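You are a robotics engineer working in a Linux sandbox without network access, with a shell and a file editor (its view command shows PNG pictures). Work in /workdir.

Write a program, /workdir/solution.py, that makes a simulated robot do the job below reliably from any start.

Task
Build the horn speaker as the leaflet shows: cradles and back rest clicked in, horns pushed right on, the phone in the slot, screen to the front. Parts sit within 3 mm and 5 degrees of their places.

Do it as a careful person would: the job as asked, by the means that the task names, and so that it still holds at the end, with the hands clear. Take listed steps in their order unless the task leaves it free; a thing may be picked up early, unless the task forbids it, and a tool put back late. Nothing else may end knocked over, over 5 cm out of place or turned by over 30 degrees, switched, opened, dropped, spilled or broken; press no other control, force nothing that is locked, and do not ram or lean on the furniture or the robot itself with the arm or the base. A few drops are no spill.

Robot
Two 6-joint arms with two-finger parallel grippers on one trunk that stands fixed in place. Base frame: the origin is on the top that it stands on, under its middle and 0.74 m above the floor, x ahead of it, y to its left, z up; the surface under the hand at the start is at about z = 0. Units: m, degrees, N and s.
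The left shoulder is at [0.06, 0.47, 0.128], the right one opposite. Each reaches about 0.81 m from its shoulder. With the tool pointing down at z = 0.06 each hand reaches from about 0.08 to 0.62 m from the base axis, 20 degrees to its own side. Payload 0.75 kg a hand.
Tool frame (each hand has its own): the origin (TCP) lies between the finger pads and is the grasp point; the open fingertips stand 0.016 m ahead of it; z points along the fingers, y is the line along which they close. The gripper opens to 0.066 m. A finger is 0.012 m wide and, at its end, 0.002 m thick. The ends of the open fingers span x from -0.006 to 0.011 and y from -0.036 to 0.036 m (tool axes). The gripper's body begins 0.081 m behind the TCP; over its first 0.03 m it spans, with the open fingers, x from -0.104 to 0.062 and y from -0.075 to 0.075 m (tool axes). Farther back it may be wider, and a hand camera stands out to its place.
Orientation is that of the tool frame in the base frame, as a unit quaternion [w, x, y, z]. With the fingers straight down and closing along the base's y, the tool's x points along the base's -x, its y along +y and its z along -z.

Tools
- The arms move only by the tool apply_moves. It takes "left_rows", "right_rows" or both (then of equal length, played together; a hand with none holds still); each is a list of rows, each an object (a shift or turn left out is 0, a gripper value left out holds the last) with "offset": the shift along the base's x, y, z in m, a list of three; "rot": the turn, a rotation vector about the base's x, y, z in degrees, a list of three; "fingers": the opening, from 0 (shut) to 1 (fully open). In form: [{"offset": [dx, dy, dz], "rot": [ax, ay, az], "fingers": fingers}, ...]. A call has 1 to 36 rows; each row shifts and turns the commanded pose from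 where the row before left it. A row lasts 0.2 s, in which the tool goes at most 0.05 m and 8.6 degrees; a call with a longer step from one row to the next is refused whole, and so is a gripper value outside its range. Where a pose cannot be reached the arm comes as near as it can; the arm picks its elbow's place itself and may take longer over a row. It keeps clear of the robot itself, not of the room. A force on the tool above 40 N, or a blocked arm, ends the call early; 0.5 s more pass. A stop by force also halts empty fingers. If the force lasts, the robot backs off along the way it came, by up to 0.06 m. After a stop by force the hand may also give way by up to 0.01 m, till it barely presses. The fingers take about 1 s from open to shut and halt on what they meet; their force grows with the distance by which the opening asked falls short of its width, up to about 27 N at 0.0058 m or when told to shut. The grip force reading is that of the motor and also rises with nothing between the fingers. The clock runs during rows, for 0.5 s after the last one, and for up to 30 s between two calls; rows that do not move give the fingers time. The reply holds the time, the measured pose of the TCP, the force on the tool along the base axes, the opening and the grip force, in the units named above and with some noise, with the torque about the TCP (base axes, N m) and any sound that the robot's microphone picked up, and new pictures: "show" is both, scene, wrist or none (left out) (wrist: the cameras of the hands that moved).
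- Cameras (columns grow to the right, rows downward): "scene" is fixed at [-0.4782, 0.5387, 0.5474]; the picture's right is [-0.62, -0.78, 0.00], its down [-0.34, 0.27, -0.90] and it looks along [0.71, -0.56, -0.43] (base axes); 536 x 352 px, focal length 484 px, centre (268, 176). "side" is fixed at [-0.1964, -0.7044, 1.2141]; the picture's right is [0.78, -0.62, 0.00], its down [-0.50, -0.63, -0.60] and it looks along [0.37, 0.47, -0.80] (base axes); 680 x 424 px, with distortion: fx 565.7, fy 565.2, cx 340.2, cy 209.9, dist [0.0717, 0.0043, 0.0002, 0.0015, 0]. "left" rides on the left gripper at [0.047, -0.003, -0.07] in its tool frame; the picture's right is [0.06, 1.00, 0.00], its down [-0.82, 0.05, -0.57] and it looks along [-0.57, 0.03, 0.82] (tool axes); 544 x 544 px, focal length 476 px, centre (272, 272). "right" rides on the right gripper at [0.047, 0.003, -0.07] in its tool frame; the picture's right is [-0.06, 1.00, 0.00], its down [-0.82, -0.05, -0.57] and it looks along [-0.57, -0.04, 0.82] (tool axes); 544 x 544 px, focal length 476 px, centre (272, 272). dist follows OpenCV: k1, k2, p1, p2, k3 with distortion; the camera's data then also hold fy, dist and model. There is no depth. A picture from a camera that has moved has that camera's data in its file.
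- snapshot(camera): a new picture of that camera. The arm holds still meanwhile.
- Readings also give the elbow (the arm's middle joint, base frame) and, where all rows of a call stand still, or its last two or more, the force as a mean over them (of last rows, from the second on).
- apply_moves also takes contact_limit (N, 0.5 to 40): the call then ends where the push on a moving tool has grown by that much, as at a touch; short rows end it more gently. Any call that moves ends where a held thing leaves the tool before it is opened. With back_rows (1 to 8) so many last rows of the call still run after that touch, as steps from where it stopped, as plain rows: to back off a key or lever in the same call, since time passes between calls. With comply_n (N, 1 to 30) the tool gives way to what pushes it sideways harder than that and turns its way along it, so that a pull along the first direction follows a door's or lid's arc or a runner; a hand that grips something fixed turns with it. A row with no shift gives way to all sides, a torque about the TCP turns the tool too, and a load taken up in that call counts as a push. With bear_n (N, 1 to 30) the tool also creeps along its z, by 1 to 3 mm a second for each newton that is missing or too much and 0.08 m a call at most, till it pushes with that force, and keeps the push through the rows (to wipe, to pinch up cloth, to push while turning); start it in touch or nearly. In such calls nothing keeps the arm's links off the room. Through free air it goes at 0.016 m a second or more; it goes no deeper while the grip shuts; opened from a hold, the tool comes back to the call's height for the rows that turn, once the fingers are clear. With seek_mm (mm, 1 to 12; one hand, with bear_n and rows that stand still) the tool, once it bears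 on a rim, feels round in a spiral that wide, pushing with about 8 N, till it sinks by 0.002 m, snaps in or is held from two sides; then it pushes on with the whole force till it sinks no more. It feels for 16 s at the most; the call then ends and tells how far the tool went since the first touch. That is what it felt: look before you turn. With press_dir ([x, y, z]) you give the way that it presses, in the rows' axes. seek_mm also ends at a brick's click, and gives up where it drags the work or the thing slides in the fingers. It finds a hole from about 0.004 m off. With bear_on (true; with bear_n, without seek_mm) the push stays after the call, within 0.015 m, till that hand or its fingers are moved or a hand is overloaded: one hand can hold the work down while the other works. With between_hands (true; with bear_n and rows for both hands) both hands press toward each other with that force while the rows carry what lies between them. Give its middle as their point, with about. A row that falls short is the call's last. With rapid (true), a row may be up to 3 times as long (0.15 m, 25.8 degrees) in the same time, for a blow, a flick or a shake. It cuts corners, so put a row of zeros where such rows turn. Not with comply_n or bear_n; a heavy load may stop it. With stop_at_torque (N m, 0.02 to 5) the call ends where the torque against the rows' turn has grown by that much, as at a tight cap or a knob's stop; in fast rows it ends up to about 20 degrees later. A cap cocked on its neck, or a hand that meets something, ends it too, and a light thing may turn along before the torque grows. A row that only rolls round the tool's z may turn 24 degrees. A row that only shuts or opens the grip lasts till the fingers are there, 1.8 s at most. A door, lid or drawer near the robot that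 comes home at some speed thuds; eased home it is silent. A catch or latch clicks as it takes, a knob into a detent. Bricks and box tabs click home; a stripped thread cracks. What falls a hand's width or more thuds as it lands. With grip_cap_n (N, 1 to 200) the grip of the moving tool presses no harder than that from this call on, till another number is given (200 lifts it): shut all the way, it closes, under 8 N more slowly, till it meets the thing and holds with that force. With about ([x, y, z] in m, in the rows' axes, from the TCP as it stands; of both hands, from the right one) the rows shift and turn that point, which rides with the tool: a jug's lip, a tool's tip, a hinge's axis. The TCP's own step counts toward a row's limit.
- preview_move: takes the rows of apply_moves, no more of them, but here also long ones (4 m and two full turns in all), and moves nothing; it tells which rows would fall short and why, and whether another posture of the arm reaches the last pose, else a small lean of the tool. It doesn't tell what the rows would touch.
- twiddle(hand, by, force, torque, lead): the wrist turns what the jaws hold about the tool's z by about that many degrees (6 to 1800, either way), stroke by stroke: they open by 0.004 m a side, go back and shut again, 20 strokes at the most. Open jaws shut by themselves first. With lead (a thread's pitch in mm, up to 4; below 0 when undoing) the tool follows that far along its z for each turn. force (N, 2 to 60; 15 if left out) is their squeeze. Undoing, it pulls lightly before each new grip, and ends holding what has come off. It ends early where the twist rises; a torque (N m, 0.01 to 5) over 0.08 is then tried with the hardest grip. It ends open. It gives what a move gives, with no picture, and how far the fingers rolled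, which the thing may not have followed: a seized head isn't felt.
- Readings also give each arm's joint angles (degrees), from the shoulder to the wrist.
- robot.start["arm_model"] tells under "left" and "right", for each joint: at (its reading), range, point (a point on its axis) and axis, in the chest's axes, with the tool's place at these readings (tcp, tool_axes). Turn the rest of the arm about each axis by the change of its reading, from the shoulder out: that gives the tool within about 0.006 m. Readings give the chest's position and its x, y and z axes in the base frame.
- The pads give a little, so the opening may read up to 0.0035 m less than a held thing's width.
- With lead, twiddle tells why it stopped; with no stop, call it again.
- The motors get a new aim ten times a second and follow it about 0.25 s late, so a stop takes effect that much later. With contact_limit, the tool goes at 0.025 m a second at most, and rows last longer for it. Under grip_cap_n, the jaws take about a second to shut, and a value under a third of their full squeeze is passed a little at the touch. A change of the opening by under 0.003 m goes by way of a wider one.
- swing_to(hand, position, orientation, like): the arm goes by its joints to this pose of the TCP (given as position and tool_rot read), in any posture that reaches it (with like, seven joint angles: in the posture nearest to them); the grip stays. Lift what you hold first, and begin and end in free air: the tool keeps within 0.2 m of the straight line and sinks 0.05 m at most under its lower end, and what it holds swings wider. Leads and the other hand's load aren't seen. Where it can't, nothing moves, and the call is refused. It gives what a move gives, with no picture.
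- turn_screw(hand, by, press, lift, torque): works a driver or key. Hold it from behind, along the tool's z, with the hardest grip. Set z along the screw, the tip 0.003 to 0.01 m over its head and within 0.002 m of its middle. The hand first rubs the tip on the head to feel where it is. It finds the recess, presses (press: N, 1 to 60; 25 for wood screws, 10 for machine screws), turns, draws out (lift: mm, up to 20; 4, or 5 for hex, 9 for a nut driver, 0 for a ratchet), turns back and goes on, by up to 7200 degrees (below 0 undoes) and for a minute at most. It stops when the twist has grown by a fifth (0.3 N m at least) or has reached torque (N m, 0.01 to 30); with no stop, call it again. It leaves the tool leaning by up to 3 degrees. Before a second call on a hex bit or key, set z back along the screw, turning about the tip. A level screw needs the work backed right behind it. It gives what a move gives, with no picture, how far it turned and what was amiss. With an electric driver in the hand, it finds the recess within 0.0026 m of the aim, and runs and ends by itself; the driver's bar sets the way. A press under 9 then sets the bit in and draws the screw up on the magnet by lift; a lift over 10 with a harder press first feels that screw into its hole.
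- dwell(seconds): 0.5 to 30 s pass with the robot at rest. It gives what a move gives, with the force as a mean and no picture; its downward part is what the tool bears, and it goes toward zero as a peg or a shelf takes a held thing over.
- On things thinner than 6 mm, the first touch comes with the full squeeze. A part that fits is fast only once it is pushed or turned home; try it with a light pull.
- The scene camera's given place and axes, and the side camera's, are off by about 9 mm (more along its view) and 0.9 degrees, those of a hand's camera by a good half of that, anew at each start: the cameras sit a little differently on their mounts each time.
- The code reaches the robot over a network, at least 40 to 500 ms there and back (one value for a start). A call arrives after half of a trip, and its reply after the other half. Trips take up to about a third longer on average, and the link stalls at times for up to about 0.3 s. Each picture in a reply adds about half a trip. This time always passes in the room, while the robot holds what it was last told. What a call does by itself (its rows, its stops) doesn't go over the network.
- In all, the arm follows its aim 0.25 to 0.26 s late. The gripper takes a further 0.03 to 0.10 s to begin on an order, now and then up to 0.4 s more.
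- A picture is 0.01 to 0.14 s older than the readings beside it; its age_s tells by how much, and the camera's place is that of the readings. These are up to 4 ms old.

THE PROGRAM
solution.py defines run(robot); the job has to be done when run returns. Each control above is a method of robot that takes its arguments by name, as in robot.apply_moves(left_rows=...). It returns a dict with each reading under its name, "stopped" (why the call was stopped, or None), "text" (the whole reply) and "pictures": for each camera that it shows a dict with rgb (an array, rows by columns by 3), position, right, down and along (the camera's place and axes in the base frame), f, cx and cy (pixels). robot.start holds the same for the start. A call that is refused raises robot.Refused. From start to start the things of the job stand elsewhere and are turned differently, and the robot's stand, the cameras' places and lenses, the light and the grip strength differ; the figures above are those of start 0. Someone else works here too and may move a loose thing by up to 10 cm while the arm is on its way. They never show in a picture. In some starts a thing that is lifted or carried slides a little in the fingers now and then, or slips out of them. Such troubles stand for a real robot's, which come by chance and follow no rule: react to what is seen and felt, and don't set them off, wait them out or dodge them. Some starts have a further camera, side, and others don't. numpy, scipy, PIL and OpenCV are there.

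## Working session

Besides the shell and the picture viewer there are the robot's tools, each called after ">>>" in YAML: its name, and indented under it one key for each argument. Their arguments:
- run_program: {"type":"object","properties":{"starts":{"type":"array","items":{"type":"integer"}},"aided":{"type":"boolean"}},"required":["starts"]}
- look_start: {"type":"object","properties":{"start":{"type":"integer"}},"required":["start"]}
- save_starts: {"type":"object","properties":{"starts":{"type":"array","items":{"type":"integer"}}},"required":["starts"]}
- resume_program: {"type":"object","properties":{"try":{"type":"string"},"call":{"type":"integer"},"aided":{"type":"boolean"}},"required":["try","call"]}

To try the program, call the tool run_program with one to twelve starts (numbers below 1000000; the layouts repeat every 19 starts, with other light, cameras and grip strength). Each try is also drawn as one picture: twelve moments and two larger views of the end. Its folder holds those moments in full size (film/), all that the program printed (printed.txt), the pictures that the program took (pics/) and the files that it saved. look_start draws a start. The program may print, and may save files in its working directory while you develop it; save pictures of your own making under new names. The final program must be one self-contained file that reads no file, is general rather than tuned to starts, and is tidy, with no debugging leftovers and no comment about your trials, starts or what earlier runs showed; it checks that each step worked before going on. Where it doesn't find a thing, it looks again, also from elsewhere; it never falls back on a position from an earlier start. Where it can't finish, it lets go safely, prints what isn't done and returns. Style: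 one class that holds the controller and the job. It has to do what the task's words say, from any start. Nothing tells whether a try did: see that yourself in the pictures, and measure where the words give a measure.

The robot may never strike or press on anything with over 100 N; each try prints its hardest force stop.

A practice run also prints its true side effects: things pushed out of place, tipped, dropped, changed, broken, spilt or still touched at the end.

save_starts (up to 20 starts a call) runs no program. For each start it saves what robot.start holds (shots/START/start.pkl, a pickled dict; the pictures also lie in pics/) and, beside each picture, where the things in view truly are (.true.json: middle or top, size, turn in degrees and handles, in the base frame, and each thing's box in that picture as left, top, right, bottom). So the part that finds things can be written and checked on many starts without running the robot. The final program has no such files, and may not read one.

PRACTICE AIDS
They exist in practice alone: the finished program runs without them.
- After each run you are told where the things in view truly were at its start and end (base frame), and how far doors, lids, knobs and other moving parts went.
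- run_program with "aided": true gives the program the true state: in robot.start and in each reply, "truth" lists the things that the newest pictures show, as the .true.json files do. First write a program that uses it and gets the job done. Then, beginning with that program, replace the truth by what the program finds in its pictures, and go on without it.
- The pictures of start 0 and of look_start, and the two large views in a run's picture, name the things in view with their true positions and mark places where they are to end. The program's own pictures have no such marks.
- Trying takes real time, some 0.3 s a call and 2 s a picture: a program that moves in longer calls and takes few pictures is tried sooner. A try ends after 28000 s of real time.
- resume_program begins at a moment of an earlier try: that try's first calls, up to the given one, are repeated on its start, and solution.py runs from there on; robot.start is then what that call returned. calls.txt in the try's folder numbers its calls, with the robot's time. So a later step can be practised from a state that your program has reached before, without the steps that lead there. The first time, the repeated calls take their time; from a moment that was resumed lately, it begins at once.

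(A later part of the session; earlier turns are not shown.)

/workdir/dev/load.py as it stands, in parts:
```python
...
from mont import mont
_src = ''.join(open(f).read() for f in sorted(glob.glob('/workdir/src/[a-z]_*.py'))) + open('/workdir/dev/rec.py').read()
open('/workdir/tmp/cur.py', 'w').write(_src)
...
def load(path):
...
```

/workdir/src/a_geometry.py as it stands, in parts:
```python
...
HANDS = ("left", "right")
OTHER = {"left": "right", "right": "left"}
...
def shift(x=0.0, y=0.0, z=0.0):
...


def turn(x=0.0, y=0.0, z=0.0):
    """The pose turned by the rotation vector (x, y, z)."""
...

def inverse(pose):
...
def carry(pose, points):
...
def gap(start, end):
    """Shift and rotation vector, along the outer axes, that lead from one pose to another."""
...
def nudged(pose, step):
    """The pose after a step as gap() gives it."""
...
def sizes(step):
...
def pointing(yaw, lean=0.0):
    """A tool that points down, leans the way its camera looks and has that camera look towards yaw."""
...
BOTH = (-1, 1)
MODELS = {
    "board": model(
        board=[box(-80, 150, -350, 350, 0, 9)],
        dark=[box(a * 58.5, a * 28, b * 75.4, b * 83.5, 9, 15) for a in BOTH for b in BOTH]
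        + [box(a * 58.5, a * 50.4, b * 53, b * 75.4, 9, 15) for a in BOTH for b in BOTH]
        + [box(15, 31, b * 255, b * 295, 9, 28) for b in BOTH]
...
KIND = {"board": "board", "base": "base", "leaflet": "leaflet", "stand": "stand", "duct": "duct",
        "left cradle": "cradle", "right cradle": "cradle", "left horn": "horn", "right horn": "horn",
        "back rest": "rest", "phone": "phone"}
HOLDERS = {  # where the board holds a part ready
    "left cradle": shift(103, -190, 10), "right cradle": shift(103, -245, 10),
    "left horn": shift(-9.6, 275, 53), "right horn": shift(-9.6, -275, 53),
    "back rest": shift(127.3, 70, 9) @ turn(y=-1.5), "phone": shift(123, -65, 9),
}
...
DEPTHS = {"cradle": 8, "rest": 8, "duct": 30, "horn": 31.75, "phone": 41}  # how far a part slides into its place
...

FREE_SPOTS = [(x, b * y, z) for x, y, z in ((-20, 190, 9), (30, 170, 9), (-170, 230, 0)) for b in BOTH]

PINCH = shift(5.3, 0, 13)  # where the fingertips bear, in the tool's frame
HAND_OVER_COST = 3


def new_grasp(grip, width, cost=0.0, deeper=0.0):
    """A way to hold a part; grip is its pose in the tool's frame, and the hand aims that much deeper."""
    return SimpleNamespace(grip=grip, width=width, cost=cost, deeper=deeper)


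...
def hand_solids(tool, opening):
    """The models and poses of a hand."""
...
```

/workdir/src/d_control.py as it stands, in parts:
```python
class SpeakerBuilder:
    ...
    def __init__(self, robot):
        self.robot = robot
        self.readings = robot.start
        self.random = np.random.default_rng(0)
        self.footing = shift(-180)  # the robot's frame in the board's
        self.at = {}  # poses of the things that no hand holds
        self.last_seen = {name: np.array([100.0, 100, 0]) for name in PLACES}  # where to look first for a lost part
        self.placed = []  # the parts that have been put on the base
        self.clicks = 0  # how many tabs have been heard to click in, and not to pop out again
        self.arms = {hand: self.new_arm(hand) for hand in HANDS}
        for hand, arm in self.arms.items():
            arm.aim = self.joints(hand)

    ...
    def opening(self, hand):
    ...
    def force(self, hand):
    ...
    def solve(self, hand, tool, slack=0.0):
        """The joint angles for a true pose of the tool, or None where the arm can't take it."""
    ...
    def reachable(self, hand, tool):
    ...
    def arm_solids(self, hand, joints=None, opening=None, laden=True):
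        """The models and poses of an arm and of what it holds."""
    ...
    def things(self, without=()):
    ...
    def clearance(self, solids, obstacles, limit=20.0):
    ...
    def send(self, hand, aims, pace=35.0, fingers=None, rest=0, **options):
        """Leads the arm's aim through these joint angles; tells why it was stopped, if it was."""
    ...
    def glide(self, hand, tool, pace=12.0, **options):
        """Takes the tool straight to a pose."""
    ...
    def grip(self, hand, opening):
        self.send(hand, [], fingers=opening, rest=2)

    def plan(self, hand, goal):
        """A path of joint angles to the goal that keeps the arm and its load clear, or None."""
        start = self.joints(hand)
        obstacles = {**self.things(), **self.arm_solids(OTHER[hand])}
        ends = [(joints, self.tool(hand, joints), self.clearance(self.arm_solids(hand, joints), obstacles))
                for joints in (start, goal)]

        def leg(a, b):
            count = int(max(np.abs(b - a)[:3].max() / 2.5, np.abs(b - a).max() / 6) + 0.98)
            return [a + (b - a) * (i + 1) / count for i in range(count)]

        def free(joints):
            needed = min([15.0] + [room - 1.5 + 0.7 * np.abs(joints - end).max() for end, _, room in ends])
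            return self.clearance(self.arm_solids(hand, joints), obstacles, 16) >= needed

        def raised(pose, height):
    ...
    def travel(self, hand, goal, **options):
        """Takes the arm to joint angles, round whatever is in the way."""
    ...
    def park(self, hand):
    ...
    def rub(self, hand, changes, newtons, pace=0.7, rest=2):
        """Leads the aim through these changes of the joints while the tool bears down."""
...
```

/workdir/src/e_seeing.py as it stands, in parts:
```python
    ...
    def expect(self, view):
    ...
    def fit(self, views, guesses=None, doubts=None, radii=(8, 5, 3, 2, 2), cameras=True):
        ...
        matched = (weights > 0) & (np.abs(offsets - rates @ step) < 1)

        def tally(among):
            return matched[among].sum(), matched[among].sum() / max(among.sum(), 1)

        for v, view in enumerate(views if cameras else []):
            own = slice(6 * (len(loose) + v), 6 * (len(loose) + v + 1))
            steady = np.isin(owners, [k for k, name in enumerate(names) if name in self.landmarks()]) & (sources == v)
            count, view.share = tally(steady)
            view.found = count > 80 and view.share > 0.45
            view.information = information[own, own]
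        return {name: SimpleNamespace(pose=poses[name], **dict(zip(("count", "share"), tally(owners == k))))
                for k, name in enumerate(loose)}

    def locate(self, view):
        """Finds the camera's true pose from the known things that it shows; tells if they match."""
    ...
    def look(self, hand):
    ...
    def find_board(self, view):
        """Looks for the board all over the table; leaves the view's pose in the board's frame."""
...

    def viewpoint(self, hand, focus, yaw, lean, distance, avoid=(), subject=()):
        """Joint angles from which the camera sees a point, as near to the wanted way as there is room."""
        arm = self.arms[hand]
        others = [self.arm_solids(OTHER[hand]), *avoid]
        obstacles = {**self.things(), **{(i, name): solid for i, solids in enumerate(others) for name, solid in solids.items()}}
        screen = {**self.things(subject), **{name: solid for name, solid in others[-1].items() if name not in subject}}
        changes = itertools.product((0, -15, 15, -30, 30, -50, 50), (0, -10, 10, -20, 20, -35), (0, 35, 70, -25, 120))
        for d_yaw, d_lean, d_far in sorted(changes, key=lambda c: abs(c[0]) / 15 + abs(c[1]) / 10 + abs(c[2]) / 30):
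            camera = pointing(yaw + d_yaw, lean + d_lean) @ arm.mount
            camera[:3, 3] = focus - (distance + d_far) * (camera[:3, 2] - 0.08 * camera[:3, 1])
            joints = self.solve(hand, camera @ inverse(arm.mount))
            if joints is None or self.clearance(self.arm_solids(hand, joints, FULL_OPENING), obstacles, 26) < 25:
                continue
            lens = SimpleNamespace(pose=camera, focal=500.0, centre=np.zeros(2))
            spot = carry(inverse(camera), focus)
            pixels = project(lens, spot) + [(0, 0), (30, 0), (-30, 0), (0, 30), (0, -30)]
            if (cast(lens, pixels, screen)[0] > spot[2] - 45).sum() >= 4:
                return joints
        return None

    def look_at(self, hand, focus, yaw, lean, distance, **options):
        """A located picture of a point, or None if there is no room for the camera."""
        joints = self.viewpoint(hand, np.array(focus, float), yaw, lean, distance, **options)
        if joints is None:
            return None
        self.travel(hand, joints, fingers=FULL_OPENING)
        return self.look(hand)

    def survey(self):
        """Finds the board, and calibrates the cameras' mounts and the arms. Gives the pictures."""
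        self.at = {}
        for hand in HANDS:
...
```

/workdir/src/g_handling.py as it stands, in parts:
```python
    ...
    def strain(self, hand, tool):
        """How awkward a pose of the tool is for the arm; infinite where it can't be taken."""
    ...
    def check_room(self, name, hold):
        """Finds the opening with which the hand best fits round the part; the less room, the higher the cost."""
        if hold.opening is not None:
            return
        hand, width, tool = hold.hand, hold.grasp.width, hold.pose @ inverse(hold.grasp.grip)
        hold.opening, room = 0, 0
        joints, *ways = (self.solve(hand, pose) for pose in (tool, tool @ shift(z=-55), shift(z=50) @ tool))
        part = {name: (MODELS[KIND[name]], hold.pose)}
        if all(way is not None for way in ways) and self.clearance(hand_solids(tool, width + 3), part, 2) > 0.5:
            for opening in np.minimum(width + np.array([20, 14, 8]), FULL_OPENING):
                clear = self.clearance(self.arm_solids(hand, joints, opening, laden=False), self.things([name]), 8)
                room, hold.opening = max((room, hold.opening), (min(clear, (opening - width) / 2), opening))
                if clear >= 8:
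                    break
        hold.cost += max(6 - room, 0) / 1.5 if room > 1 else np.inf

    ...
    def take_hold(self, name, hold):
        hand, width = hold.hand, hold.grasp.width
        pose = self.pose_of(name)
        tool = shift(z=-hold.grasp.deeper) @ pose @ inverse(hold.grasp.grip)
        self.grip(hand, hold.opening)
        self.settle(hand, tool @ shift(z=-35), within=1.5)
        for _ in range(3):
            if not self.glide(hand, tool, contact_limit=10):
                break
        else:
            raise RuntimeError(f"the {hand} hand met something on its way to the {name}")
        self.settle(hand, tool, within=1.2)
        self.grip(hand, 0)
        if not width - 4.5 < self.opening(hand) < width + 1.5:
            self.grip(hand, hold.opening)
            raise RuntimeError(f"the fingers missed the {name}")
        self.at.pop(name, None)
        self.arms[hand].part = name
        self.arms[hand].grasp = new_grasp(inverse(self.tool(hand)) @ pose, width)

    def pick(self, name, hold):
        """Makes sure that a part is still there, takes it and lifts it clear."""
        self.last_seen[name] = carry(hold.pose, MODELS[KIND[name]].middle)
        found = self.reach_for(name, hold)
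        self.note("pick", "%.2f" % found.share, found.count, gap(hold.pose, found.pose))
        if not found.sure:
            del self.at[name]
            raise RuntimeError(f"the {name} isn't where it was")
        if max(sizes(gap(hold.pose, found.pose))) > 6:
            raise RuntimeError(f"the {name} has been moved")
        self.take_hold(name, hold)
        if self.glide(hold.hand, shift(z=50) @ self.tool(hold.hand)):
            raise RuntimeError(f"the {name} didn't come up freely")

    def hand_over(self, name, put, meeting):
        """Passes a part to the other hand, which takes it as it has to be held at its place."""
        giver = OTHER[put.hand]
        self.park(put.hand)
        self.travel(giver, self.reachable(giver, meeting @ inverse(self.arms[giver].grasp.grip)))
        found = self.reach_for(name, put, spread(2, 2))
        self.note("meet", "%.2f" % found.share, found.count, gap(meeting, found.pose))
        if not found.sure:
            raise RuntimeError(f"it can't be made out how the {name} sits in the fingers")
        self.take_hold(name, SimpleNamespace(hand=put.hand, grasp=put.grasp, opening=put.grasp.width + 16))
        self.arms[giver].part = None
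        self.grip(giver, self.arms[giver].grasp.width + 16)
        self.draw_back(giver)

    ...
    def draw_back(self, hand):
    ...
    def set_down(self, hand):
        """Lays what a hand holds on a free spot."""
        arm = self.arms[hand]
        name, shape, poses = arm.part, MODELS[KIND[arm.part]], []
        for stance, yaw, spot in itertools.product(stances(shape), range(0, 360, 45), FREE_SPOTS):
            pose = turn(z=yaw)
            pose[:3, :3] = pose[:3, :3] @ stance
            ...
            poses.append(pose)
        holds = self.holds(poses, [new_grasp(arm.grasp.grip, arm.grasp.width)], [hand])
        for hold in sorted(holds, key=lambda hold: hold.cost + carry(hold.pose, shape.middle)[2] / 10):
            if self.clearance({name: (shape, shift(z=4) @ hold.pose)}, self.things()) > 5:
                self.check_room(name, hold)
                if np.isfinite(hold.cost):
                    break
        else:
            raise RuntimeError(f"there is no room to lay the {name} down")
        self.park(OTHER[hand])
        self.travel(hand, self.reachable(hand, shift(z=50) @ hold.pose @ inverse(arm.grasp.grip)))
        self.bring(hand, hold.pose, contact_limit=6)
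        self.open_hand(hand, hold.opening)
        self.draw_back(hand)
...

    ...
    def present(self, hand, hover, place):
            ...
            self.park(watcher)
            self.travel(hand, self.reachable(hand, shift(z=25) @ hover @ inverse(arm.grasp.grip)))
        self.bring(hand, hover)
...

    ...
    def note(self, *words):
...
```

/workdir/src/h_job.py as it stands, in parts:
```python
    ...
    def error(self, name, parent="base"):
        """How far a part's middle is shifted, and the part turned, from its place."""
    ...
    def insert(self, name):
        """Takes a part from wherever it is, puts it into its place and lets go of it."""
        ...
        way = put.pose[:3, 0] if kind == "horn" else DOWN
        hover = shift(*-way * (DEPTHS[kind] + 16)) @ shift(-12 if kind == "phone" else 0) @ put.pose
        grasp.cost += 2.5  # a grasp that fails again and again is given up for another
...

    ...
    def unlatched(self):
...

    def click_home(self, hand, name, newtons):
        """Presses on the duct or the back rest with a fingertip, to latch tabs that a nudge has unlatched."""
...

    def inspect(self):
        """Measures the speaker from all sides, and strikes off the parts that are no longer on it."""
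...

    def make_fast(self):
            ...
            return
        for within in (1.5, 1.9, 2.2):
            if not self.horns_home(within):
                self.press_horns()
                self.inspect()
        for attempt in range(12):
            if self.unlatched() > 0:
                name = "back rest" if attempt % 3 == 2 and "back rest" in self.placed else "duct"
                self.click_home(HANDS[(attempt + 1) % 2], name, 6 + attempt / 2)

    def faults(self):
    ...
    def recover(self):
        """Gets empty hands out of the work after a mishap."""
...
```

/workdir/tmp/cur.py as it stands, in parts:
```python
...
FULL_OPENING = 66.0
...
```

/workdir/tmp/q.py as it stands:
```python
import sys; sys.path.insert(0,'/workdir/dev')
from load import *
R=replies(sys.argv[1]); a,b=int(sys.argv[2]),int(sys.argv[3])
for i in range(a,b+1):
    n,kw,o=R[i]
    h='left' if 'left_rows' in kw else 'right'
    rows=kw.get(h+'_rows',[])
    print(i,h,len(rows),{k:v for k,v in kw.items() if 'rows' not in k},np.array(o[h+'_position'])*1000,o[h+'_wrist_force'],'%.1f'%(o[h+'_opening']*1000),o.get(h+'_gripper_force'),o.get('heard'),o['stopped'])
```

```bash
cd /workdir; cp -r src tmp/src_bak3
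python3 - <<'EOF'
import re
def sub(path, old, new, count=1):
    s=open(path).read()
    assert s.count(old)>=1, (path, old)
    assert count!=1 or s.count(old)==1, (path, old, s.count(old))
    open(path,'w').write(s.replace(old,new))
A,D,E,F,G,H=['/workdir/src/'+n for n in ('a_geometry.py','d_control.py','e_seeing.py','f_finding.py','g_handling.py','h_job.py')]
sub(A,'''HAND_OVER_COST = 3
''','''HAND_OVER_COST = 6
SLIDE = 20  # how far a part may slide down in the fingers unnoticed
LIFT = 65  # how far a part is lifted before it is carried off
''')
sub(A,'''    return SimpleNamespace(grip=grip, width=width, cost=cost, deeper=deeper)''',
'''    return SimpleNamespace(grip=grip, width=width, cost=cost, deeper=deeper, unclear=False)''')
# planning with a slid copy
sub(D,'''        ends = [(joints, self.tool(hand, joints), self.clearance(self.arm_solids(hand, joints), obstacles))
                for joints in (start, goal)]
''','''
        def room(joints):
            solids = self.arm_solids(hand, joints)
            if self.arms[hand].part:
                shape, pose = solids[self.arms[hand].part]
                solids["slid"] = (shape, shift(z=-SLIDE) @ pose)
            return self.clearance(solids, obstacles, 17)

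        ends = [(joints, self.tool(hand, joints), room(joints)) for joints in (start, goal)]
''')
sub(D,'''            needed = min([15.0] + [room - 1.5 + 0.7 * np.abs(joints - end).max() for end, _, room in ends])
            return self.clearance(self.arm_solids(hand, joints), obstacles, 16) >= needed
''','''            return room(joints) >= min(15, *(there - 1.5 + 0.7 * np.abs(joints - end).max() for end, _, there in ends))
''')
sub(D,'''        self.send(hand, [], fingers=opening, rest=2)''','''        self.send(hand, [], fingers=opening, rest=3)''')
sub(D,'''        self.clicks = 0  #''','''        self.doubted = None  # the part that has last been looked for again because it matched poorly
        self.clicks = 0  #''')
# following the board
sub(E,'''        self.travel(hand, joints, fingers=FULL_OPENING)
        return self.look(hand)
''','''        self.travel(hand, joints, fingers=FULL_OPENING)
        view = self.look(hand)
        if not view.found:
            self.follow_board(view)
        return view
''')
sub(E,'''    def viewpoint(self''','''    def follow_board(self, view):
        """Checks if the board has slid on the table, and takes that into account."""
        if self.find_board(view) and view.count > 300:
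            camera = self.camera(view)
            change = turn(z=gap(camera, view.pose)[5])
            change[:2, 3] = (view.pose - change @ camera)[:2, 3]
            self.footing = change @ self.footing
            self.at.update({name: change @ self.at[name] for name in ("stand", "leaflet")})
            self.note("board", gap(np.eye(4), change), view.share, view.count)
        self.expect(view)
        self.locate(view)

    def viewpoint(self''')
sub(E,'''            count, view.share = tally(steady)
            view.found = count > 80 and view.share > 0.45''','''            view.count, view.share = tally(steady)
            view.found = view.count > 80 and view.share > 0.45''')
# holds
sub(G,'''(tool, tool @ shift(z=-55), shift(z=50) @ tool))
        part = {name: (MODELS[KIND[name]], hold.pose)}
        if all(way is not None for way in ways) and self.clearance(hand_solids(tool, width + 3), part, 2) > 0.5:''',
'''(tool, tool @ shift(z=-55), shift(z=LIFT) @ tool))
        part = {} if hold.grasp is self.arms[hand].grasp else {name: (MODELS[KIND[name]], hold.pose)}
        if all(way is not None for way in ways) and self.clearance(hand_solids(tool, width + 3), part, 2) > 0.5:''')
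sub(G,'''        if not width - 4.5 < self.opening(hand) < width + 1.5:''','''        if not width - 4.5 < self.opening(hand) < width + 3:''')
sub(G,'''        self.at.pop(name, None)
        self.arms[hand].part = name
        self.arms[hand].grasp = new_grasp(inverse(self.tool(hand)) @ pose, width)
''','''        self.at.pop(name, None)
        pinched = inverse(hold.grasp.grip) @ PINCH
        off = gap(PINCH, inverse(self.tool(hand)) @ pose @ pinched) * (1, 0, 1, 0, 1, 0)  # the fingers centre it
        self.arms[hand].part, self.arms[hand].grasp = name, new_grasp(nudged(PINCH, off) @ inverse(pinched), width)
''')
sub(G,'''        if not found.sure:
            del self.at[name]
            raise RuntimeError(f"the {name} isn't where it was")
        if max(sizes(gap(hold.pose, found.pose))) > 6:
            raise RuntimeError(f"the {name} has been moved")
        self.take_hold(name, hold)
        if self.glide(hold.hand, shift(z=50) @ self.tool(hold.hand)):''','''        in_holder = name in HOLDERS and sizes(gap(HOLDERS[name], hold.pose))[0] < 5
        poor = found.share < 0.8 and not in_holder and self.doubted != name
        self.doubted = name if poor else None
        if poor or not found.sure or max(sizes(gap(hold.pose, found.pose))) > 8:
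            del self.at[name]
            raise RuntimeError(f"the {name} isn't where it was")
        self.take_hold(name, hold)
        if self.glide(hold.hand, shift(z=LIFT) @ self.tool(hold.hand)):''')
sub(G,'''        if not found.sure:
            raise RuntimeError(f"it can't be made out how the {name} sits in the fingers")
        self.take_hold(name, SimpleNamespace(''','''        if not found.sure:
            self.lose_track(giver)
        self.take_hold(name, SimpleNamespace(''')
sub(G,'''        if not found.sure:
            raise RuntimeError(f"it can't be made out how the {name} sits in the fingers")

    def glance''','''        if not found.sure:
            self.lose_track(hand)

    def glance''')
sub(G,'''    def hand_over(self''','''    def lose_track(self, hand):
        """Breaks off a step when the pictures don't show how a part is held; the second time it is laid down."""
        name, grasp = self.arms[hand].part, self.arms[hand].grasp
        if grasp.unclear:
            self.recover()
            self.set_down(hand)
        grasp.unclear = True
        raise RuntimeError(f"it can't be made out how the {name} sits in the fingers")

    def hand_over(self''')
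sub(G,'''        holds = self.holds(poses, [new_grasp(arm.grasp.grip, arm.grasp.width)], [hand])
        for hold in sorted(holds, key=lambda hold: hold.cost + carry(hold.pose, shape.middle)[2] / 10):
            if self.clearance({name: (shape, shift(z=4) @ hold.pose)}, self.things()) > 5:
                self.check_room(name, hold)
                if np.isfinite(hold.cost):
                    break
        else:
            raise RuntimeError(f"there is no room to lay the {name} down")
        self.park(OTHER[hand])
        self.travel(hand, self.reachable(hand, shift(z=50) @ hold.pose @ inverse(arm.grasp.grip)))''',
'''        arm.grasp.cost = 0
        holds = self.holds(poses, [arm.grasp], [hand])
        for hold in holds:
            room = self.clearance({name: (shape, shift(z=4) @ hold.pose)}, self.things(["board"]), 30)
            hold.cost += carry(hold.pose, shape.middle)[2] / 10 - room / 10 if room > 5 else np.inf
        for hold in sorted(holds, key=lambda hold: hold.cost):
            self.check_room(name, hold)
            if np.isfinite(hold.cost):
                break
        else:
            raise RuntimeError(f"there is no room to lay the {name} down")
        self.park(OTHER[hand])
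        self.travel(hand, self.reachable(hand, shift(z=LIFT) @ hold.pose @ inverse(arm.grasp.grip)))''')
sub(A,'''FREE_SPOTS = [(x, b * y, z) for x, y, z in ((-20, 190, 9), (30, 170, 9), (-170, 230, 0)) for b in BOTH]''',
'''FREE_SPOTS = [(x, b * y, 9) for x in (-10, 30, 70) for y in (160, 200, 260) for b in BOTH]''')
sub(H,'''        hover = shift(*-way * (DEPTHS[kind] + 16)) @ shift(-12 if kind == "phone" else 0) @ put.pose''',
'''        aside = {"horn": (0, 0, 10), "phone": (-12, 0, 10)}.get(kind, (0, 0, 10))
        hover = shift(*aside - way * (DEPTHS[kind] + 16)) @ put.pose''')
sub(H,'''        aside = {"horn": (0, 0, 10), "phone": (-12, 0, 10)}.get(kind, (0, 0, 10))
        hover = shift(*aside - way * (DEPTHS[kind] + 16)) @ put.pose''','''        hover = shift(*(-12 if kind == "phone" else 0, 0, 10) - way * (DEPTHS[kind] + 16)) @ put.pose''')
sub(G,'''shift(z=25) @ hover''','''shift(z=30) @ hover''')
s=open(H).read()
a=s.index('    def click_home'); b=s.index('    def inspect')
s=s[:a]+'''    def click_home(self, name, hands):
        """Presses on the duct or the back rest with a fingertip, to latch tabs that a nudge has unlatched.

        The tool leans so that the finger can leave by shutting; the arm would drag the work sideways.
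        """
        spot, headings = ((-18, 0, 91), [0]) if name == "duct" else ((35, 0, 139), [90, -90])
        spot = shift(*carry(self.at["base"], spot) + self.error(name)[:3])
        tools = [spot @ pointing(heading, 40) @ turn(z=90 * side) @ shift(-5.3, 6.5 * side, -16)
                 for heading, side in itertools.product(headings, BOTH)]
        tools = [tool for tool in tools if self.clearance(hand_solids(shift(z=8) @ tool, 10), self.things(), 3) > 2]
        choices = [(self.strain(hand, tool) + self.strain(hand, tool @ shift(z=-55)) + 3 * rank, hand, tool)
                   for rank, hand in enumerate(hands) for tool in tools]
        if not choices:
            raise RuntimeError(f"there is no room to press on the {name}")
        _, hand, tool = min(choices, key=lambda choice: choice[0])
        self.park(OTHER[hand])
        self.travel(hand, self.reachable(hand, tool @ shift(z=-55)), fingers=10)
        for newtons in (5, 7, 10):
            for height in (14, 8, 3):
                self.glide(hand, shift(z=height) @ tool, pace=4, fingers=10)
            for push in (2, newtons / 2 + 1, newtons):
                self.rub(hand, [], push, rest=8)
                self.note("click", hand, name, push, gap(tool, self.tool(hand))[:3], self.force(hand), self.clicks)
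                if self.unlatched() <= 0:
                    break
            held = self.unlatched() <= 0
            self.grip(hand, 0)
            self.note("shut", gap(tool, self.tool(hand))[:3], self.force(hand), self.clicks)
            self.glide(hand, shift(z=10) @ self.tool(hand), pace=8)
            self.note("off", self.clicks)
            if self.unlatched() <= 0 or not held:
                break
        self.draw_back(hand)

'''+s[b:]
open(H,'w').write(s)
sub(H,'''        for within in (1.5, 1.9, 2.2):
''','''        for within in (2.2, 2.2) if "phone" in self.placed else (1.5, 1.9, 2.2):
''')
sub(H,'''        for attempt in range(12):
            if self.unlatched() > 0:
                name = "back rest" if attempt % 3 == 2 and "back rest" in self.placed else "duct"
                self.click_home(HANDS[(attempt + 1) % 2], name, 6 + attempt / 2)
''','''        for attempt in range(8):
            if self.unlatched() > 0:
                name = "back rest" if attempt % 2 and "back rest" in self.placed else "duct"
                self.click_home(name, HANDS[::1 if attempt % 4 < 2 else -1])
''')
EOF
./build.sh dev/rec.py dev/t1.py; cat build.sh tmp/routes.py; cat > tmp/t_click.py <<'EOF'
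import sys; sys.path.insert(0,'/workdir/dev')
from load import *
for run,ck in (('029_start5','ck_11_fast'),('029_start12','ck_11_fast')):
    b,e=load(f'/workdir/runs/{run}/{ck}.pkl')
    for name in ('duct','back rest'):
        spot, headings = ((-18, 0, 91), [0]) if name == "duct" else ((35, 0, 139), [90, -90])
        spot = shift(*carry(b.at["base"], spot) + b.error(name)[:3])
        for heading,side in itertools.product(headings,BOTH):
            tool=spot @ pointing(heading, 40) @ turn(z=90 * side) @ shift(-5.3, 6.5 * side, -16)
            print(run,name,heading,side,'%.1f'%b.clearance(hand_solids(shift(z=8) @ tool, 10), b.things(), 20),'%.1f'%b.clearance(hand_solids(tool, 10), b.things([name]), 20),[(h,round(b.strain(h,tool),1),round(b.strain(h,tool@shift(z=-55)),1),b.solve(h,tool,10) if b.solve(h,tool,10) is None else b.solve(h,tool,10).round()) for h in HANDS], carry(tool,(5.3,-6.5*side,16)))
EOF
python3 tmp/t_click.py
```

```text
#!/bin/bash
cd /workdir; cat src/[a-z]_*.py > solution.py
for t in "$@"; do cat $t >> solution.py; done
python3 -c "compile(open('solution.py').read(),'solution.py','exec')"
import sys; sys.path.insert(0,'/workdir/dev')
from load import *
import time
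rng=np.random.default_rng(int(sys.argv[1]) if len(sys.argv)>1 else 0)
cases=[('01_left_cradle','left cradle'),('03_duct','duct'),('04_left_horn','left horn'),('07_back_rest','back rest'),('11_phone','phone')]
for ck,name in cases:
    b,e=load(f'runs/026_start9/ck_{ck}.pkl'); shape=MODELS[KIND[name]]
    def show(label):
        t=time.time(); r=b.choose_route(name)
        if r is None: print(name,label,'NONE %.1fs'%(time.time()-t)); return
        take,put,m=r
        print(name,label,take.hand,put.hand,'%.1f %.1f'%(take.cost,put.cost),*[x.round(1) for h in ((take,put) if m is not None else (put,)) for x in (carry(inverse(h.grasp.grip), PINCH[:3, 3]), inverse(h.grasp.grip)[:3, 2])],'%.1fs'%(time.time()-t))
    show('as is')
    S=stances(shape); H=[]
    for s in S:
        c=shape.corners@s.T; H.append((s@shape.middle)[2]-c[:,2].min())
    S=[s for s,h in zip(S,H) if h<min(H)+(25 if name=='left horn' else 13)]
    for k in range(6):
        while True:
            p=turn(z=rng.uniform(0,360)); p[:3,:3]=p[:3,:3]@S[rng.integers(len(S))]
            xy=rng.uniform((-50,-250),(90,250)); p[:3,3]=np.r_[xy,9]-np.r_[carry(p,shape.middle)[:2],carry(p,shape.corners)[:,2].min()]
            if b.clearance({name:(shape,shift(z=2)@p)},b.things([name]))>1.5: break
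        b.at[name]=p; show(f'{xy.round()} up={p[2,:3].round(1)}')
029_start5 duct 0 -1 4.1 4.2 [('left', np.float64(5.9), np.float64(6.4), array([-95.,  48.,  58.,  43.,  79., 168.])), ('right', np.float64(2.7), np.float64(2.7), array([ 93.,  31.,  84., -42.,  75.,  21.]))] [-17.09  -1.89  91.63]
029_start5 duct 0 1 4.5 4.5 [('left', np.float64(2.6), np.float64(2.6), array([-95.,  50.,  53.,  43.,  81., -11.])), ('right', np.float64(4.2), np.float64(4.4), array([  93.,   29.,   88.,  -43.,   73., -158.]))] [-17.09  -1.89  91.63]
029_start5 back rest 90 -1 7.2 7.5 [('left', inf, inf, None), ('right', np.float64(3.3), np.float64(3.2), array([  62.,   10.,  104.,   32.,   35., -138.]))] [ 35.2   -0.24 138.7 ]
029_start5 back rest 90 1 7.2 9.9 [('left', inf, inf, None), ('right', np.float64(2.8), np.float64(2.8), array([ 60.,  11., 102.,  35.,  37.,  39.]))] [ 35.2   -0.24 138.7 ]
029_start5 back rest -90 -1 7.0 11.8 [('left', np.float64(2.9), np.float64(2.8), array([-69.,  25.,  84., -22.,  34., -53.])), ('right', inf, inf, None)] [ 35.2   -0.24 138.7 ]
029_start5 back rest -90 1 7.0 8.2 [('left', np.float64(3.3), np.float64(3.2), array([-70.,  25.,  85., -20.,  32., 125.])), ('right', inf, inf, None)] [ 35.2   -0.24 138.7 ]
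029_start12 duct 0 -1 3.9 3.9 [('left', np.float64(4.0), np.float64(4.2), array([-94.,  28.,  90.,  40.,  72., 157.])), ('right', np.float64(2.6), np.float64(2.6), array([ 91.,  49.,  53., -34.,  84.,  11.]))] [-17.73   0.42  91.09]
029_start12 duct 0 1 4.3 4.3 [('left', np.float64(2.7), np.float64(2.7), array([-94.,  29.,  87.,  40.,  73., -23.])), ('right', np.float64(6.0), inf, array([  91.,   48.,   56.,  -35.,   83., -168.]))] [-17.73   0.42  91.09]
029_start12 back rest 90 -1 7.2 8.5 [('left', inf, inf, None), ('right', np.float64(3.2), np.float64(3.2), array([  66.,   25.,   83.,   30.,   37., -127.]))] [ 35.47   0.17 138.51]
029_start12 back rest 90 1 7.2 11.2 [('left', inf, inf, None), ('right', np.float64(2.8), np.float64(2.8), array([65., 26., 82., 31., 38., 52.]))] [ 35.47   0.17 138.51]
029_start12 back rest -90 -1 7.1 11.3 [('left', np.float64(2.8), np.float64(2.8), array([-59.,   9., 105., -37.,  35., -39.])), ('right', inf, inf, None)] [ 35.47   0.17 138.51]
029_start12 back rest -90 1 7.1 8.9 [('left', np.float64(3.3), np.float64(3.2), array([-61.,   8., 106., -36.,  34., 139.])), ('right', inf, inf, None)] [ 35.47   0.17 138.51]
```

>>> run_program:
  starts: [1,15,0,6,7,8,10,11,13,14]

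```text
start 1: the program ran to its end; ended at 805 s after 311 calls; force stops 0; side effects: sp rest is still touched; picture: runs/030_start1/film.png
truly, at the start (base frame, m): grey sound duct middle [0.176, 0.205, 0.035], turned 9.0 degrees; orange horn middle [0.171, 0.33, 0.053], turned -90.0 degrees; orange horn middle [0.171, -0.22, 0.053], turned -90.0 degrees; teal phone middle [0.303, -0.01, 0.071], turned -90.0 degrees; notched cradle middle [0.283, -0.135, 0.04], turned -90.0 degrees; notched cradle middle [0.283, -0.19, 0.04], turned -90.0 degrees; padded back rest middle [0.282, 0.089, 0.025], turned -128.0 degrees; speaker leaflet middle [0.447, -0.013, 0.133], turned -89.0 degrees; speaker parts board middle [0.215, 0.055, 0.022], turned -90.0 degrees; slotted speaker base middle [0.18, 0.055, 0.015], turned -90.0 degrees
truly, at the end (base frame, m): grey sound duct middle [0.181, 0.055, 0.069], turned -90.0 degrees; orange horn middle [0.181, 0.146, 0.068], turned -180.0 degrees; orange horn middle [0.181, -0.035, 0.068], turned 0.0 degrees; teal phone middle [0.303, -0.01, 0.071], turned -90.0 degrees; notched cradle middle [0.18, 0.098, 0.043], turned -90.0 degrees; notched cradle middle [0.18, 0.012, 0.043], turned -90.0 degrees; padded back rest middle [0.282, 0.084, 0.085], turned -138.0 degrees; speaker parts board middle [0.215, 0.055, 0.022], turned -90.0 degrees; slotted speaker base middle [0.18, 0.055, 0.015], turned -90.0 degrees; speaker leaflet middle [0.447, -0.013, 0.133], turned -89.0 degrees
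103.99  31.39  22.95] [0.89 0.38 0.26] 0.74 1.32 914
   back rest left right cost 4.4 1.6 [ 3.53  0.   40.  ] [-0.94  0.   -0.34] 58.0 [ 0.  0. 95.] [ 0.17  0.   -0.98] 64.0
   pick 0.90 113 [-0.06 -0.13 -0.26  0.13  0.11 -0.03]
Trying again: the fingers missed the back rest.
checkpoint 09_back_rest call 291
   cpu 149 t 739
   back rest left right cost 4.5 1.6 [ 3.53  0.   40.  ] [-0.94  0.   -0.34] 64.0 [ 0.  0. 95.] [ 0.17  0.   -0.98] 64.0
   pick 0.54 68 [-5.18 -7.34 -2.83 -1.41  4.08 -5.2 ]
Trying again: the back rest isn't where it was.
checkpoint 10_back_rest call 294
   cpu 157 t 752
   hunt back rest [103.96  29.03  20.35] [0.93 0.25 0.27] 0.76 1.54 823
   back rest left right cost 3.0 1.6 [-0.  0. 40.] [-0.94  0.   -0.34] 64.0 [ 0.  0. 95.] [ 0.17  0.   -0.98] 64.0
   pick 0.86 107 [ 0.07 -0.09 -0.32  0.16  0.04 -0.07]
Trying again: the left arm finds no free way.
checkpoint 11_back_rest call 311
   cpu 178 t 804
   back rest left right cost 0.0 1.6 [ 0.33  0.   39.1 ] [-0.94  0.   -0.34] 0 [ 0.  0. 95.] [ 0.17  0.   -0.98] 64.0
Trying again: the left arm finds no free way.
checkpoint 12_back_rest call 311
   cpu 182 t 804
   back rest left right cost 0.0 1.6 [ 0.33  0.   39.1 ] [-0.94  0.   -0.34] 0 [ 0.  0. 95.] [ 0.17  0.   -0.98] 64.0
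Trying again: the left arm finds no free way.
checkpoint 13_back_rest call 311
   cpu 186 t 804
   back rest left right cost 0.0 1.6 [ 0.33  0.   39.1 ] [-0.94  0.   -0.34] 0 [ 0.  0. 95.] [ 0.17  0.   -0.98] 64.0
Trying again: the left arm finds no free way.
checkpoint 14_back_rest call 311
   cpu 189 t 804
   back rest left right cost 0.0 1.6 [ 0.33  0.   39.1 ] [-0.94  0.   -0.34] 0 [ 0.  0. 95.] [ 0.17  0.   -0.98] 64.0
Trying again: the left arm finds no free way.
checkpoint 15_back_rest call 311
   cpu 191 t 804
   back rest left right cost 0.0 1.6 [ 0.33  0.   39.1 ] [-0.94  0.   -0.34] 0 [ 0.  0. 95.] [ 0.17  0.   -0.98] 64.0
Trying again: the left arm finds no free way.
checkpoint 16_back_rest call 311
   cpu 194 t 804
   back rest left right cost 0.0 1.6 [ 0.33  0.   39.1 ] [-0.94  0.   -0.34] 0 [ 0.  0. 95.] [ 0.17  0.   -0.98] 64.0
Giving up: the left arm finds no free way.
checkpoint 17_end call 311
   cpu 197 t 804
Trying again: the left arm finds no free way.
checkpoint 18_end call 311
   cpu 201 t 804
Trying again: the left arm finds no free way.
checkpoint 19_end call 311
   cpu 205 t 804
Giving up: the left arm finds no free way.
Not done: the back rest isn't mounted; the phone isn't mounted.

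start 15: the program ran to its end; ended at 1372 s after 512 calls; force stops 0; side effects: none; picture: runs/030_start15/film.png
truly, at the start (base frame, m): grey sound duct middle [0.235, 0.166, 0.035], turned 14.0 degrees; orange horn middle [0.17, 0.28, 0.053], turned -90.0 degrees; orange horn middle [0.171, -0.27, 0.053], turned -90.0 degrees; teal phone middle [0.303, -0.06, 0.071], turned -90.0 degrees; notched cradle middle [0.283, -0.185, 0.04], turned -90.0 degrees; notched cradle middle [0.283, -0.24, 0.04], turned -90.0 degrees; padded back rest middle [0.304, 0.069, 0.033], turned -172.0 degrees; speaker leaflet middle [0.476, -0.017, 0.133], turned -93.0 degrees; speaker parts board middle [0.215, 0.005, 0.022], turned -90.0 degrees; slotted speaker base middle [0.18, 0.005, 0.015], turned -90.0 degrees
truly, at the end (base frame, m): grey sound duct middle [0.181, 0.005, 0.069], turned -89.0 degrees; orange horn middle [0.179, 0.096, 0.068], turned -180.0 degrees; orange horn middle [0.181, -0.085, 0.068], turned 0.0 degrees; teal phone middle [0.181, 0.004, 0.112], turned -89.0 degrees; notched cradle middle [0.18, 0.048, 0.043], turned -90.0 degrees; notched cradle middle [0.18, -0.038, 0.043], turned -90.0 degrees; padded back rest middle [0.202, 0.006, 0.076], turned -90.0 degrees; slotted speaker base middle [0.18, 0.005, 0.015], turned -90.0 degrees; speaker parts board middle [0.215, 0.005, 0.022], turned -90.0 degrees
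2  0.04 -0.09 -0.02] 
      phone [-0.6  -1.2   0.    0.07 -0.05  0.73]
   click left duct 2 [-0.32  0.04  0.46] [-0.58 -2.4   1.66] 3
   shut [-0.33  0.04 -0.62] [-0.04 -1.82  0.82] 3
   off 3
   inspect 3 
      left cradle [-0.02 -0.    0.16 -0.11 -0.05  0.15] 
      right cradle [-0.01 -0.09  0.03  0.26 -0.06  0.07] 
      duct [ 0.02 -0.07  0.17  0.06 -0.03  0.4 ] 
      right horn [ 1.69 -6.62 -1.94  3.38  0.05  2.09] 
      back rest [ 0.05 -0.08 -0.48  0.   -0.11 -0.05] 
      phone [ 0.93 -1.04  0.17  0.04  0.02  0.43] 
      left horn [-0.6  10.45 -2.56 -4.29 -0.07  0.27]
checkpoint 19_fast call 441
   cpu 242 t 1172
   inspect 3 
      left cradle [-0.03  0.03  0.12 -0.16 -0.05  0.17] 
      right cradle [-0.01 -0.06  0.02  0.25 -0.06  0.09] 
      duct [ 0.01 -0.02  0.14  0.05 -0.04  0.4 ] 
      right horn [ 1.68 -6.58 -1.95  3.37  0.04  2.1 ] 
      back rest [ 0.03 -0.02 -0.51  0.   -0.08 -0.04] 
      phone [ 0.93 -0.97  0.14  0.03 -0.01  0.45] 
      left horn [-0.62 10.48 -2.61 -4.32 -0.07  0.25]
   press [12.17  4.91] [0.47 1.22 0.58] [ 0.34 -0.51 -0.15] [-1.1  -2.52 -0.16] 2
   press [-0.64 -0.06] [ 0.51 -0.37  0.33] [-0.33  2.34  0.26] [-0.33 -2.97 -0.22] 3
   inspect 3 
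      left cradle [-0.    0.04  0.14 -0.12 -0.02  0.25] 
      right cradle [ 0.03 -0.06  0.04  0.24 -0.05  0.18] 
      duct [ 0.3  -0.87  0.1   0.01 -0.02  0.43] 
      right horn [ 0.85  0.17 -0.44 -0.03  0.03  0.18] 
      back rest [ 0.06 -0.04 -0.72 -0.03 -0.08 -0.06] 
      phone [ 1.25 -1.78  0.06  0.02  0.02  0.49] 
      left horn [-0.73  0.35 -0.77 -1.18 -0.06  0.31]
checkpoint 20_fast call 491
   cpu 251 t 1296
   inspect 3 
      left cradle [-0.02  0.03  0.11 -0.14 -0.01  0.27] 
      right cradle [ 0.   -0.03 -0.    0.25 -0.04  0.2 ] 
      duct [ 0.28 -0.87  0.09  0.02 -0.04  0.44] 
      right horn [ 0.83  0.2  -0.48 -0.07  0.03  0.17] 
      back rest [ 0.03 -0.03 -0.61 -0.01 -0.07 -0.03] 
      phone [ 1.21 -1.79  0.05  0.03 -0.01  0.49] 
      left horn [-0.77  0.35 -0.76 -1.17 -0.08  0.33]
   inspect 3 
      left cradle [-0.03  0.01  0.12 -0.1   0.    0.3 ] 
      right cradle [ 0.01 -0.06 -0.01  0.28 -0.04  0.2 ] 
      duct [ 0.29 -0.89  0.13  0.01 -0.02  0.44] 
      right horn [ 0.84  0.18 -0.44 -0.07  0.05  0.18] 
      back rest [ 0.05 -0.04 -0.54  0.01 -0.05 -0.04] 
      phone [ 1.23 -1.81  0.11  0.04  0.01  0.48] 
      left horn [-0.77  0.33 -0.73 -1.18 -0.05  0.35]
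checkpoint 21_end call 511
   cpu 257 t 1365
The horn speaker is built.

start 0: the program ran to its end; ended at 1014 s after 360 calls; force stops 0; side effects: none; picture: runs/030_start0/film.png
truly, at the start (base frame, m): grey sound duct middle [0.413, 0.357, 0.026], turned 117.0 degrees; orange horn middle [0.171, 0.33, 0.053], turned -90.0 degrees; orange horn middle [0.171, -0.22, 0.053], turned -90.0 degrees; teal phone middle [0.303, -0.01, 0.071], turned -90.0 degrees; notched cradle middle [0.283, -0.135, 0.04], turned -90.0 degrees; notched cradle middle [0.283, -0.19, 0.04], turned -90.0 degrees; padded back rest middle [0.293, 0.125, 0.073], turned -90.0 degrees; speaker leaflet middle [0.475, -0.033, 0.133], turned -85.0 degrees; speaker parts board middle [0.215, 0.055, 0.022], turned -90.0 degrees; slotted speaker base middle [0.18, 0.055, 0.015], turned -90.0 degrees
truly, at the end (base frame, m): grey sound duct middle [0.181, 0.054, 0.069], turned 90.0 degrees; orange horn middle [0.181, 0.147, 0.067], turned 180.0 degrees; orange horn middle [0.181, -0.037, 0.068], turned 0.0 degrees; teal phone middle [0.181, 0.055, 0.112], turned -90.0 degrees; notched cradle middle [0.18, 0.098, 0.043], turned 90.0 degrees; notched cradle middle [0.18, 0.012, 0.043], turned -90.0 degrees; padded back rest middle [0.202, 0.055, 0.076], turned -90.0 degrees; slotted speaker base middle [0.18, 0.055, 0.015], turned -90.0 degrees; speaker parts board middle [0.215, 0.055, 0.022], turned -90.0 degrees; speaker leaflet middle [0.475, -0.033, 0.133], turned -85.0 degrees
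   shut [ 0.69 -0.24 -1.14] [-0.52 -0.87  1.29] 2
   off 2
checkpoint 08_back_rest call 263
   cpu 113 t 731
   back rest left left cost 1.3 1.4 [ 0.  0. 95.] [ 0.  0. -1.] 64.0 [ 0.  0. 95.] [ 0.  0. -1.] 64.0
   pick 0.75 122 [-0.39  0.2   0.41  0.07  0.12 -0.01]
   present 0.73 463 [ 0.36 -1.42 10.4   0.73 -0.57 -0.07] [0.81 0.88 0.99]
   above [-1.55 -0.79  1.79]
   touch [-2.85  0.03 -3.1 ] [ 0.23 -0.22  0.66]
   push [ 0.35  1.46 -4.39] [-0.04 -1.44 -0.14] [-6.47  0.33 -0.43]
   upright [ 0.38  0.18 -0.5  -0.54 -0.39 -0.25] [-0.43 -0.22  3.43] 3
   result 0.66 [-0.17  0.08 -0.46 -0.04  0.27 -0.18] t 807 clicks 3
checkpoint 09_phone call 294
   cpu 124 t 807
   phone right right cost 0.3 0.2 [ 0.  0. 98.] [ 0.    0.17 -0.98] 28.0 [ 0.  0. 98.] [ 0.    0.17 -0.98] 28.0
   pick 0.73 75 [ 0.68  3.14 -1.2   1.05 -0.33  0.02]
   present 0.90 632 [ 2.84 -0.14 -1.68  0.07  0.93  0.06] [0.97 0.92 0.92]
   above [-1.38 -0.35 43.41  0.21  0.13 -0.35]
   slide [-0.99 -0.25 41.11  0.28  0.04 -0.27] [ 0.8  -0.29  1.6 ] True 3
   slide [-0.99 -0.45 41.21  0.28  0.04 -0.27] [-0.47 -2.41 -2.  ] True 2
   glance [-1.93 -4.12 41.5  -1.12  0.44 -0.15]
   feel [-0.07 -2.37 16.28 -1.36  0.21 -0.26] [1.04 4.14 0.74] 1
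   slide [-0.93 -2.9   0.25 -0.31  0.03  0.45] [2.53 5.53 2.5 ] False 1
   glance [-0.9  -2.4  -0.09 -0.09 -0.    0.56]
   result 0.86 [ 0.72 -0.41  0.24 -0.32 -0.36  0.71] t 900 clicks 1
checkpoint 10_fast call 330
   cpu 142 t 900
   inspect 1 
      left cradle [-0.03  0.08  0.12 -0.15 -0.06 -0.01] 
      right cradle [-0.04 -0.08  0.06  0.32 -0.01  0.22] 
      duct [ 0.17 -1.03  0.06  0.01 -0.09  0.44] 
      left horn [-0.44  0.95 -1.29 -2.42 -0.1   0.12] 
      right horn [ 0.99 -1.31 -1.23  2.37 -0.01  0.42] 
      back rest [ 0.01  0.04 -0.47  0.02 -0.15 -0.3 ] 
      phone [ 0.33 -0.06  0.04  0.03 -0.02  0.64]
   click left duct 2 [ 0.51 -2.21  0.23] [-0.    1.56  1.94] 2
   click left duct 3.5 [ 0.52 -2.41  0.23] [-0.6   1.6   4.48] 3
   shut [ 0.08 -2.69 -3.52] [0.16 0.25 1.67] 3
   off 3
   inspect 3 
      left cradle [-0.07  0.01  0.14  0.01 -0.06 -0.02] 
      right cradle [-0.04 -0.06  0.04  0.19 -0.05  0.24] 
      duct [ 0.55 -0.98  0.11  0.03 -0.08  0.12] 
      left horn [ 0.39  1.12 -1.35 -2.62 -0.06 -0.11] 
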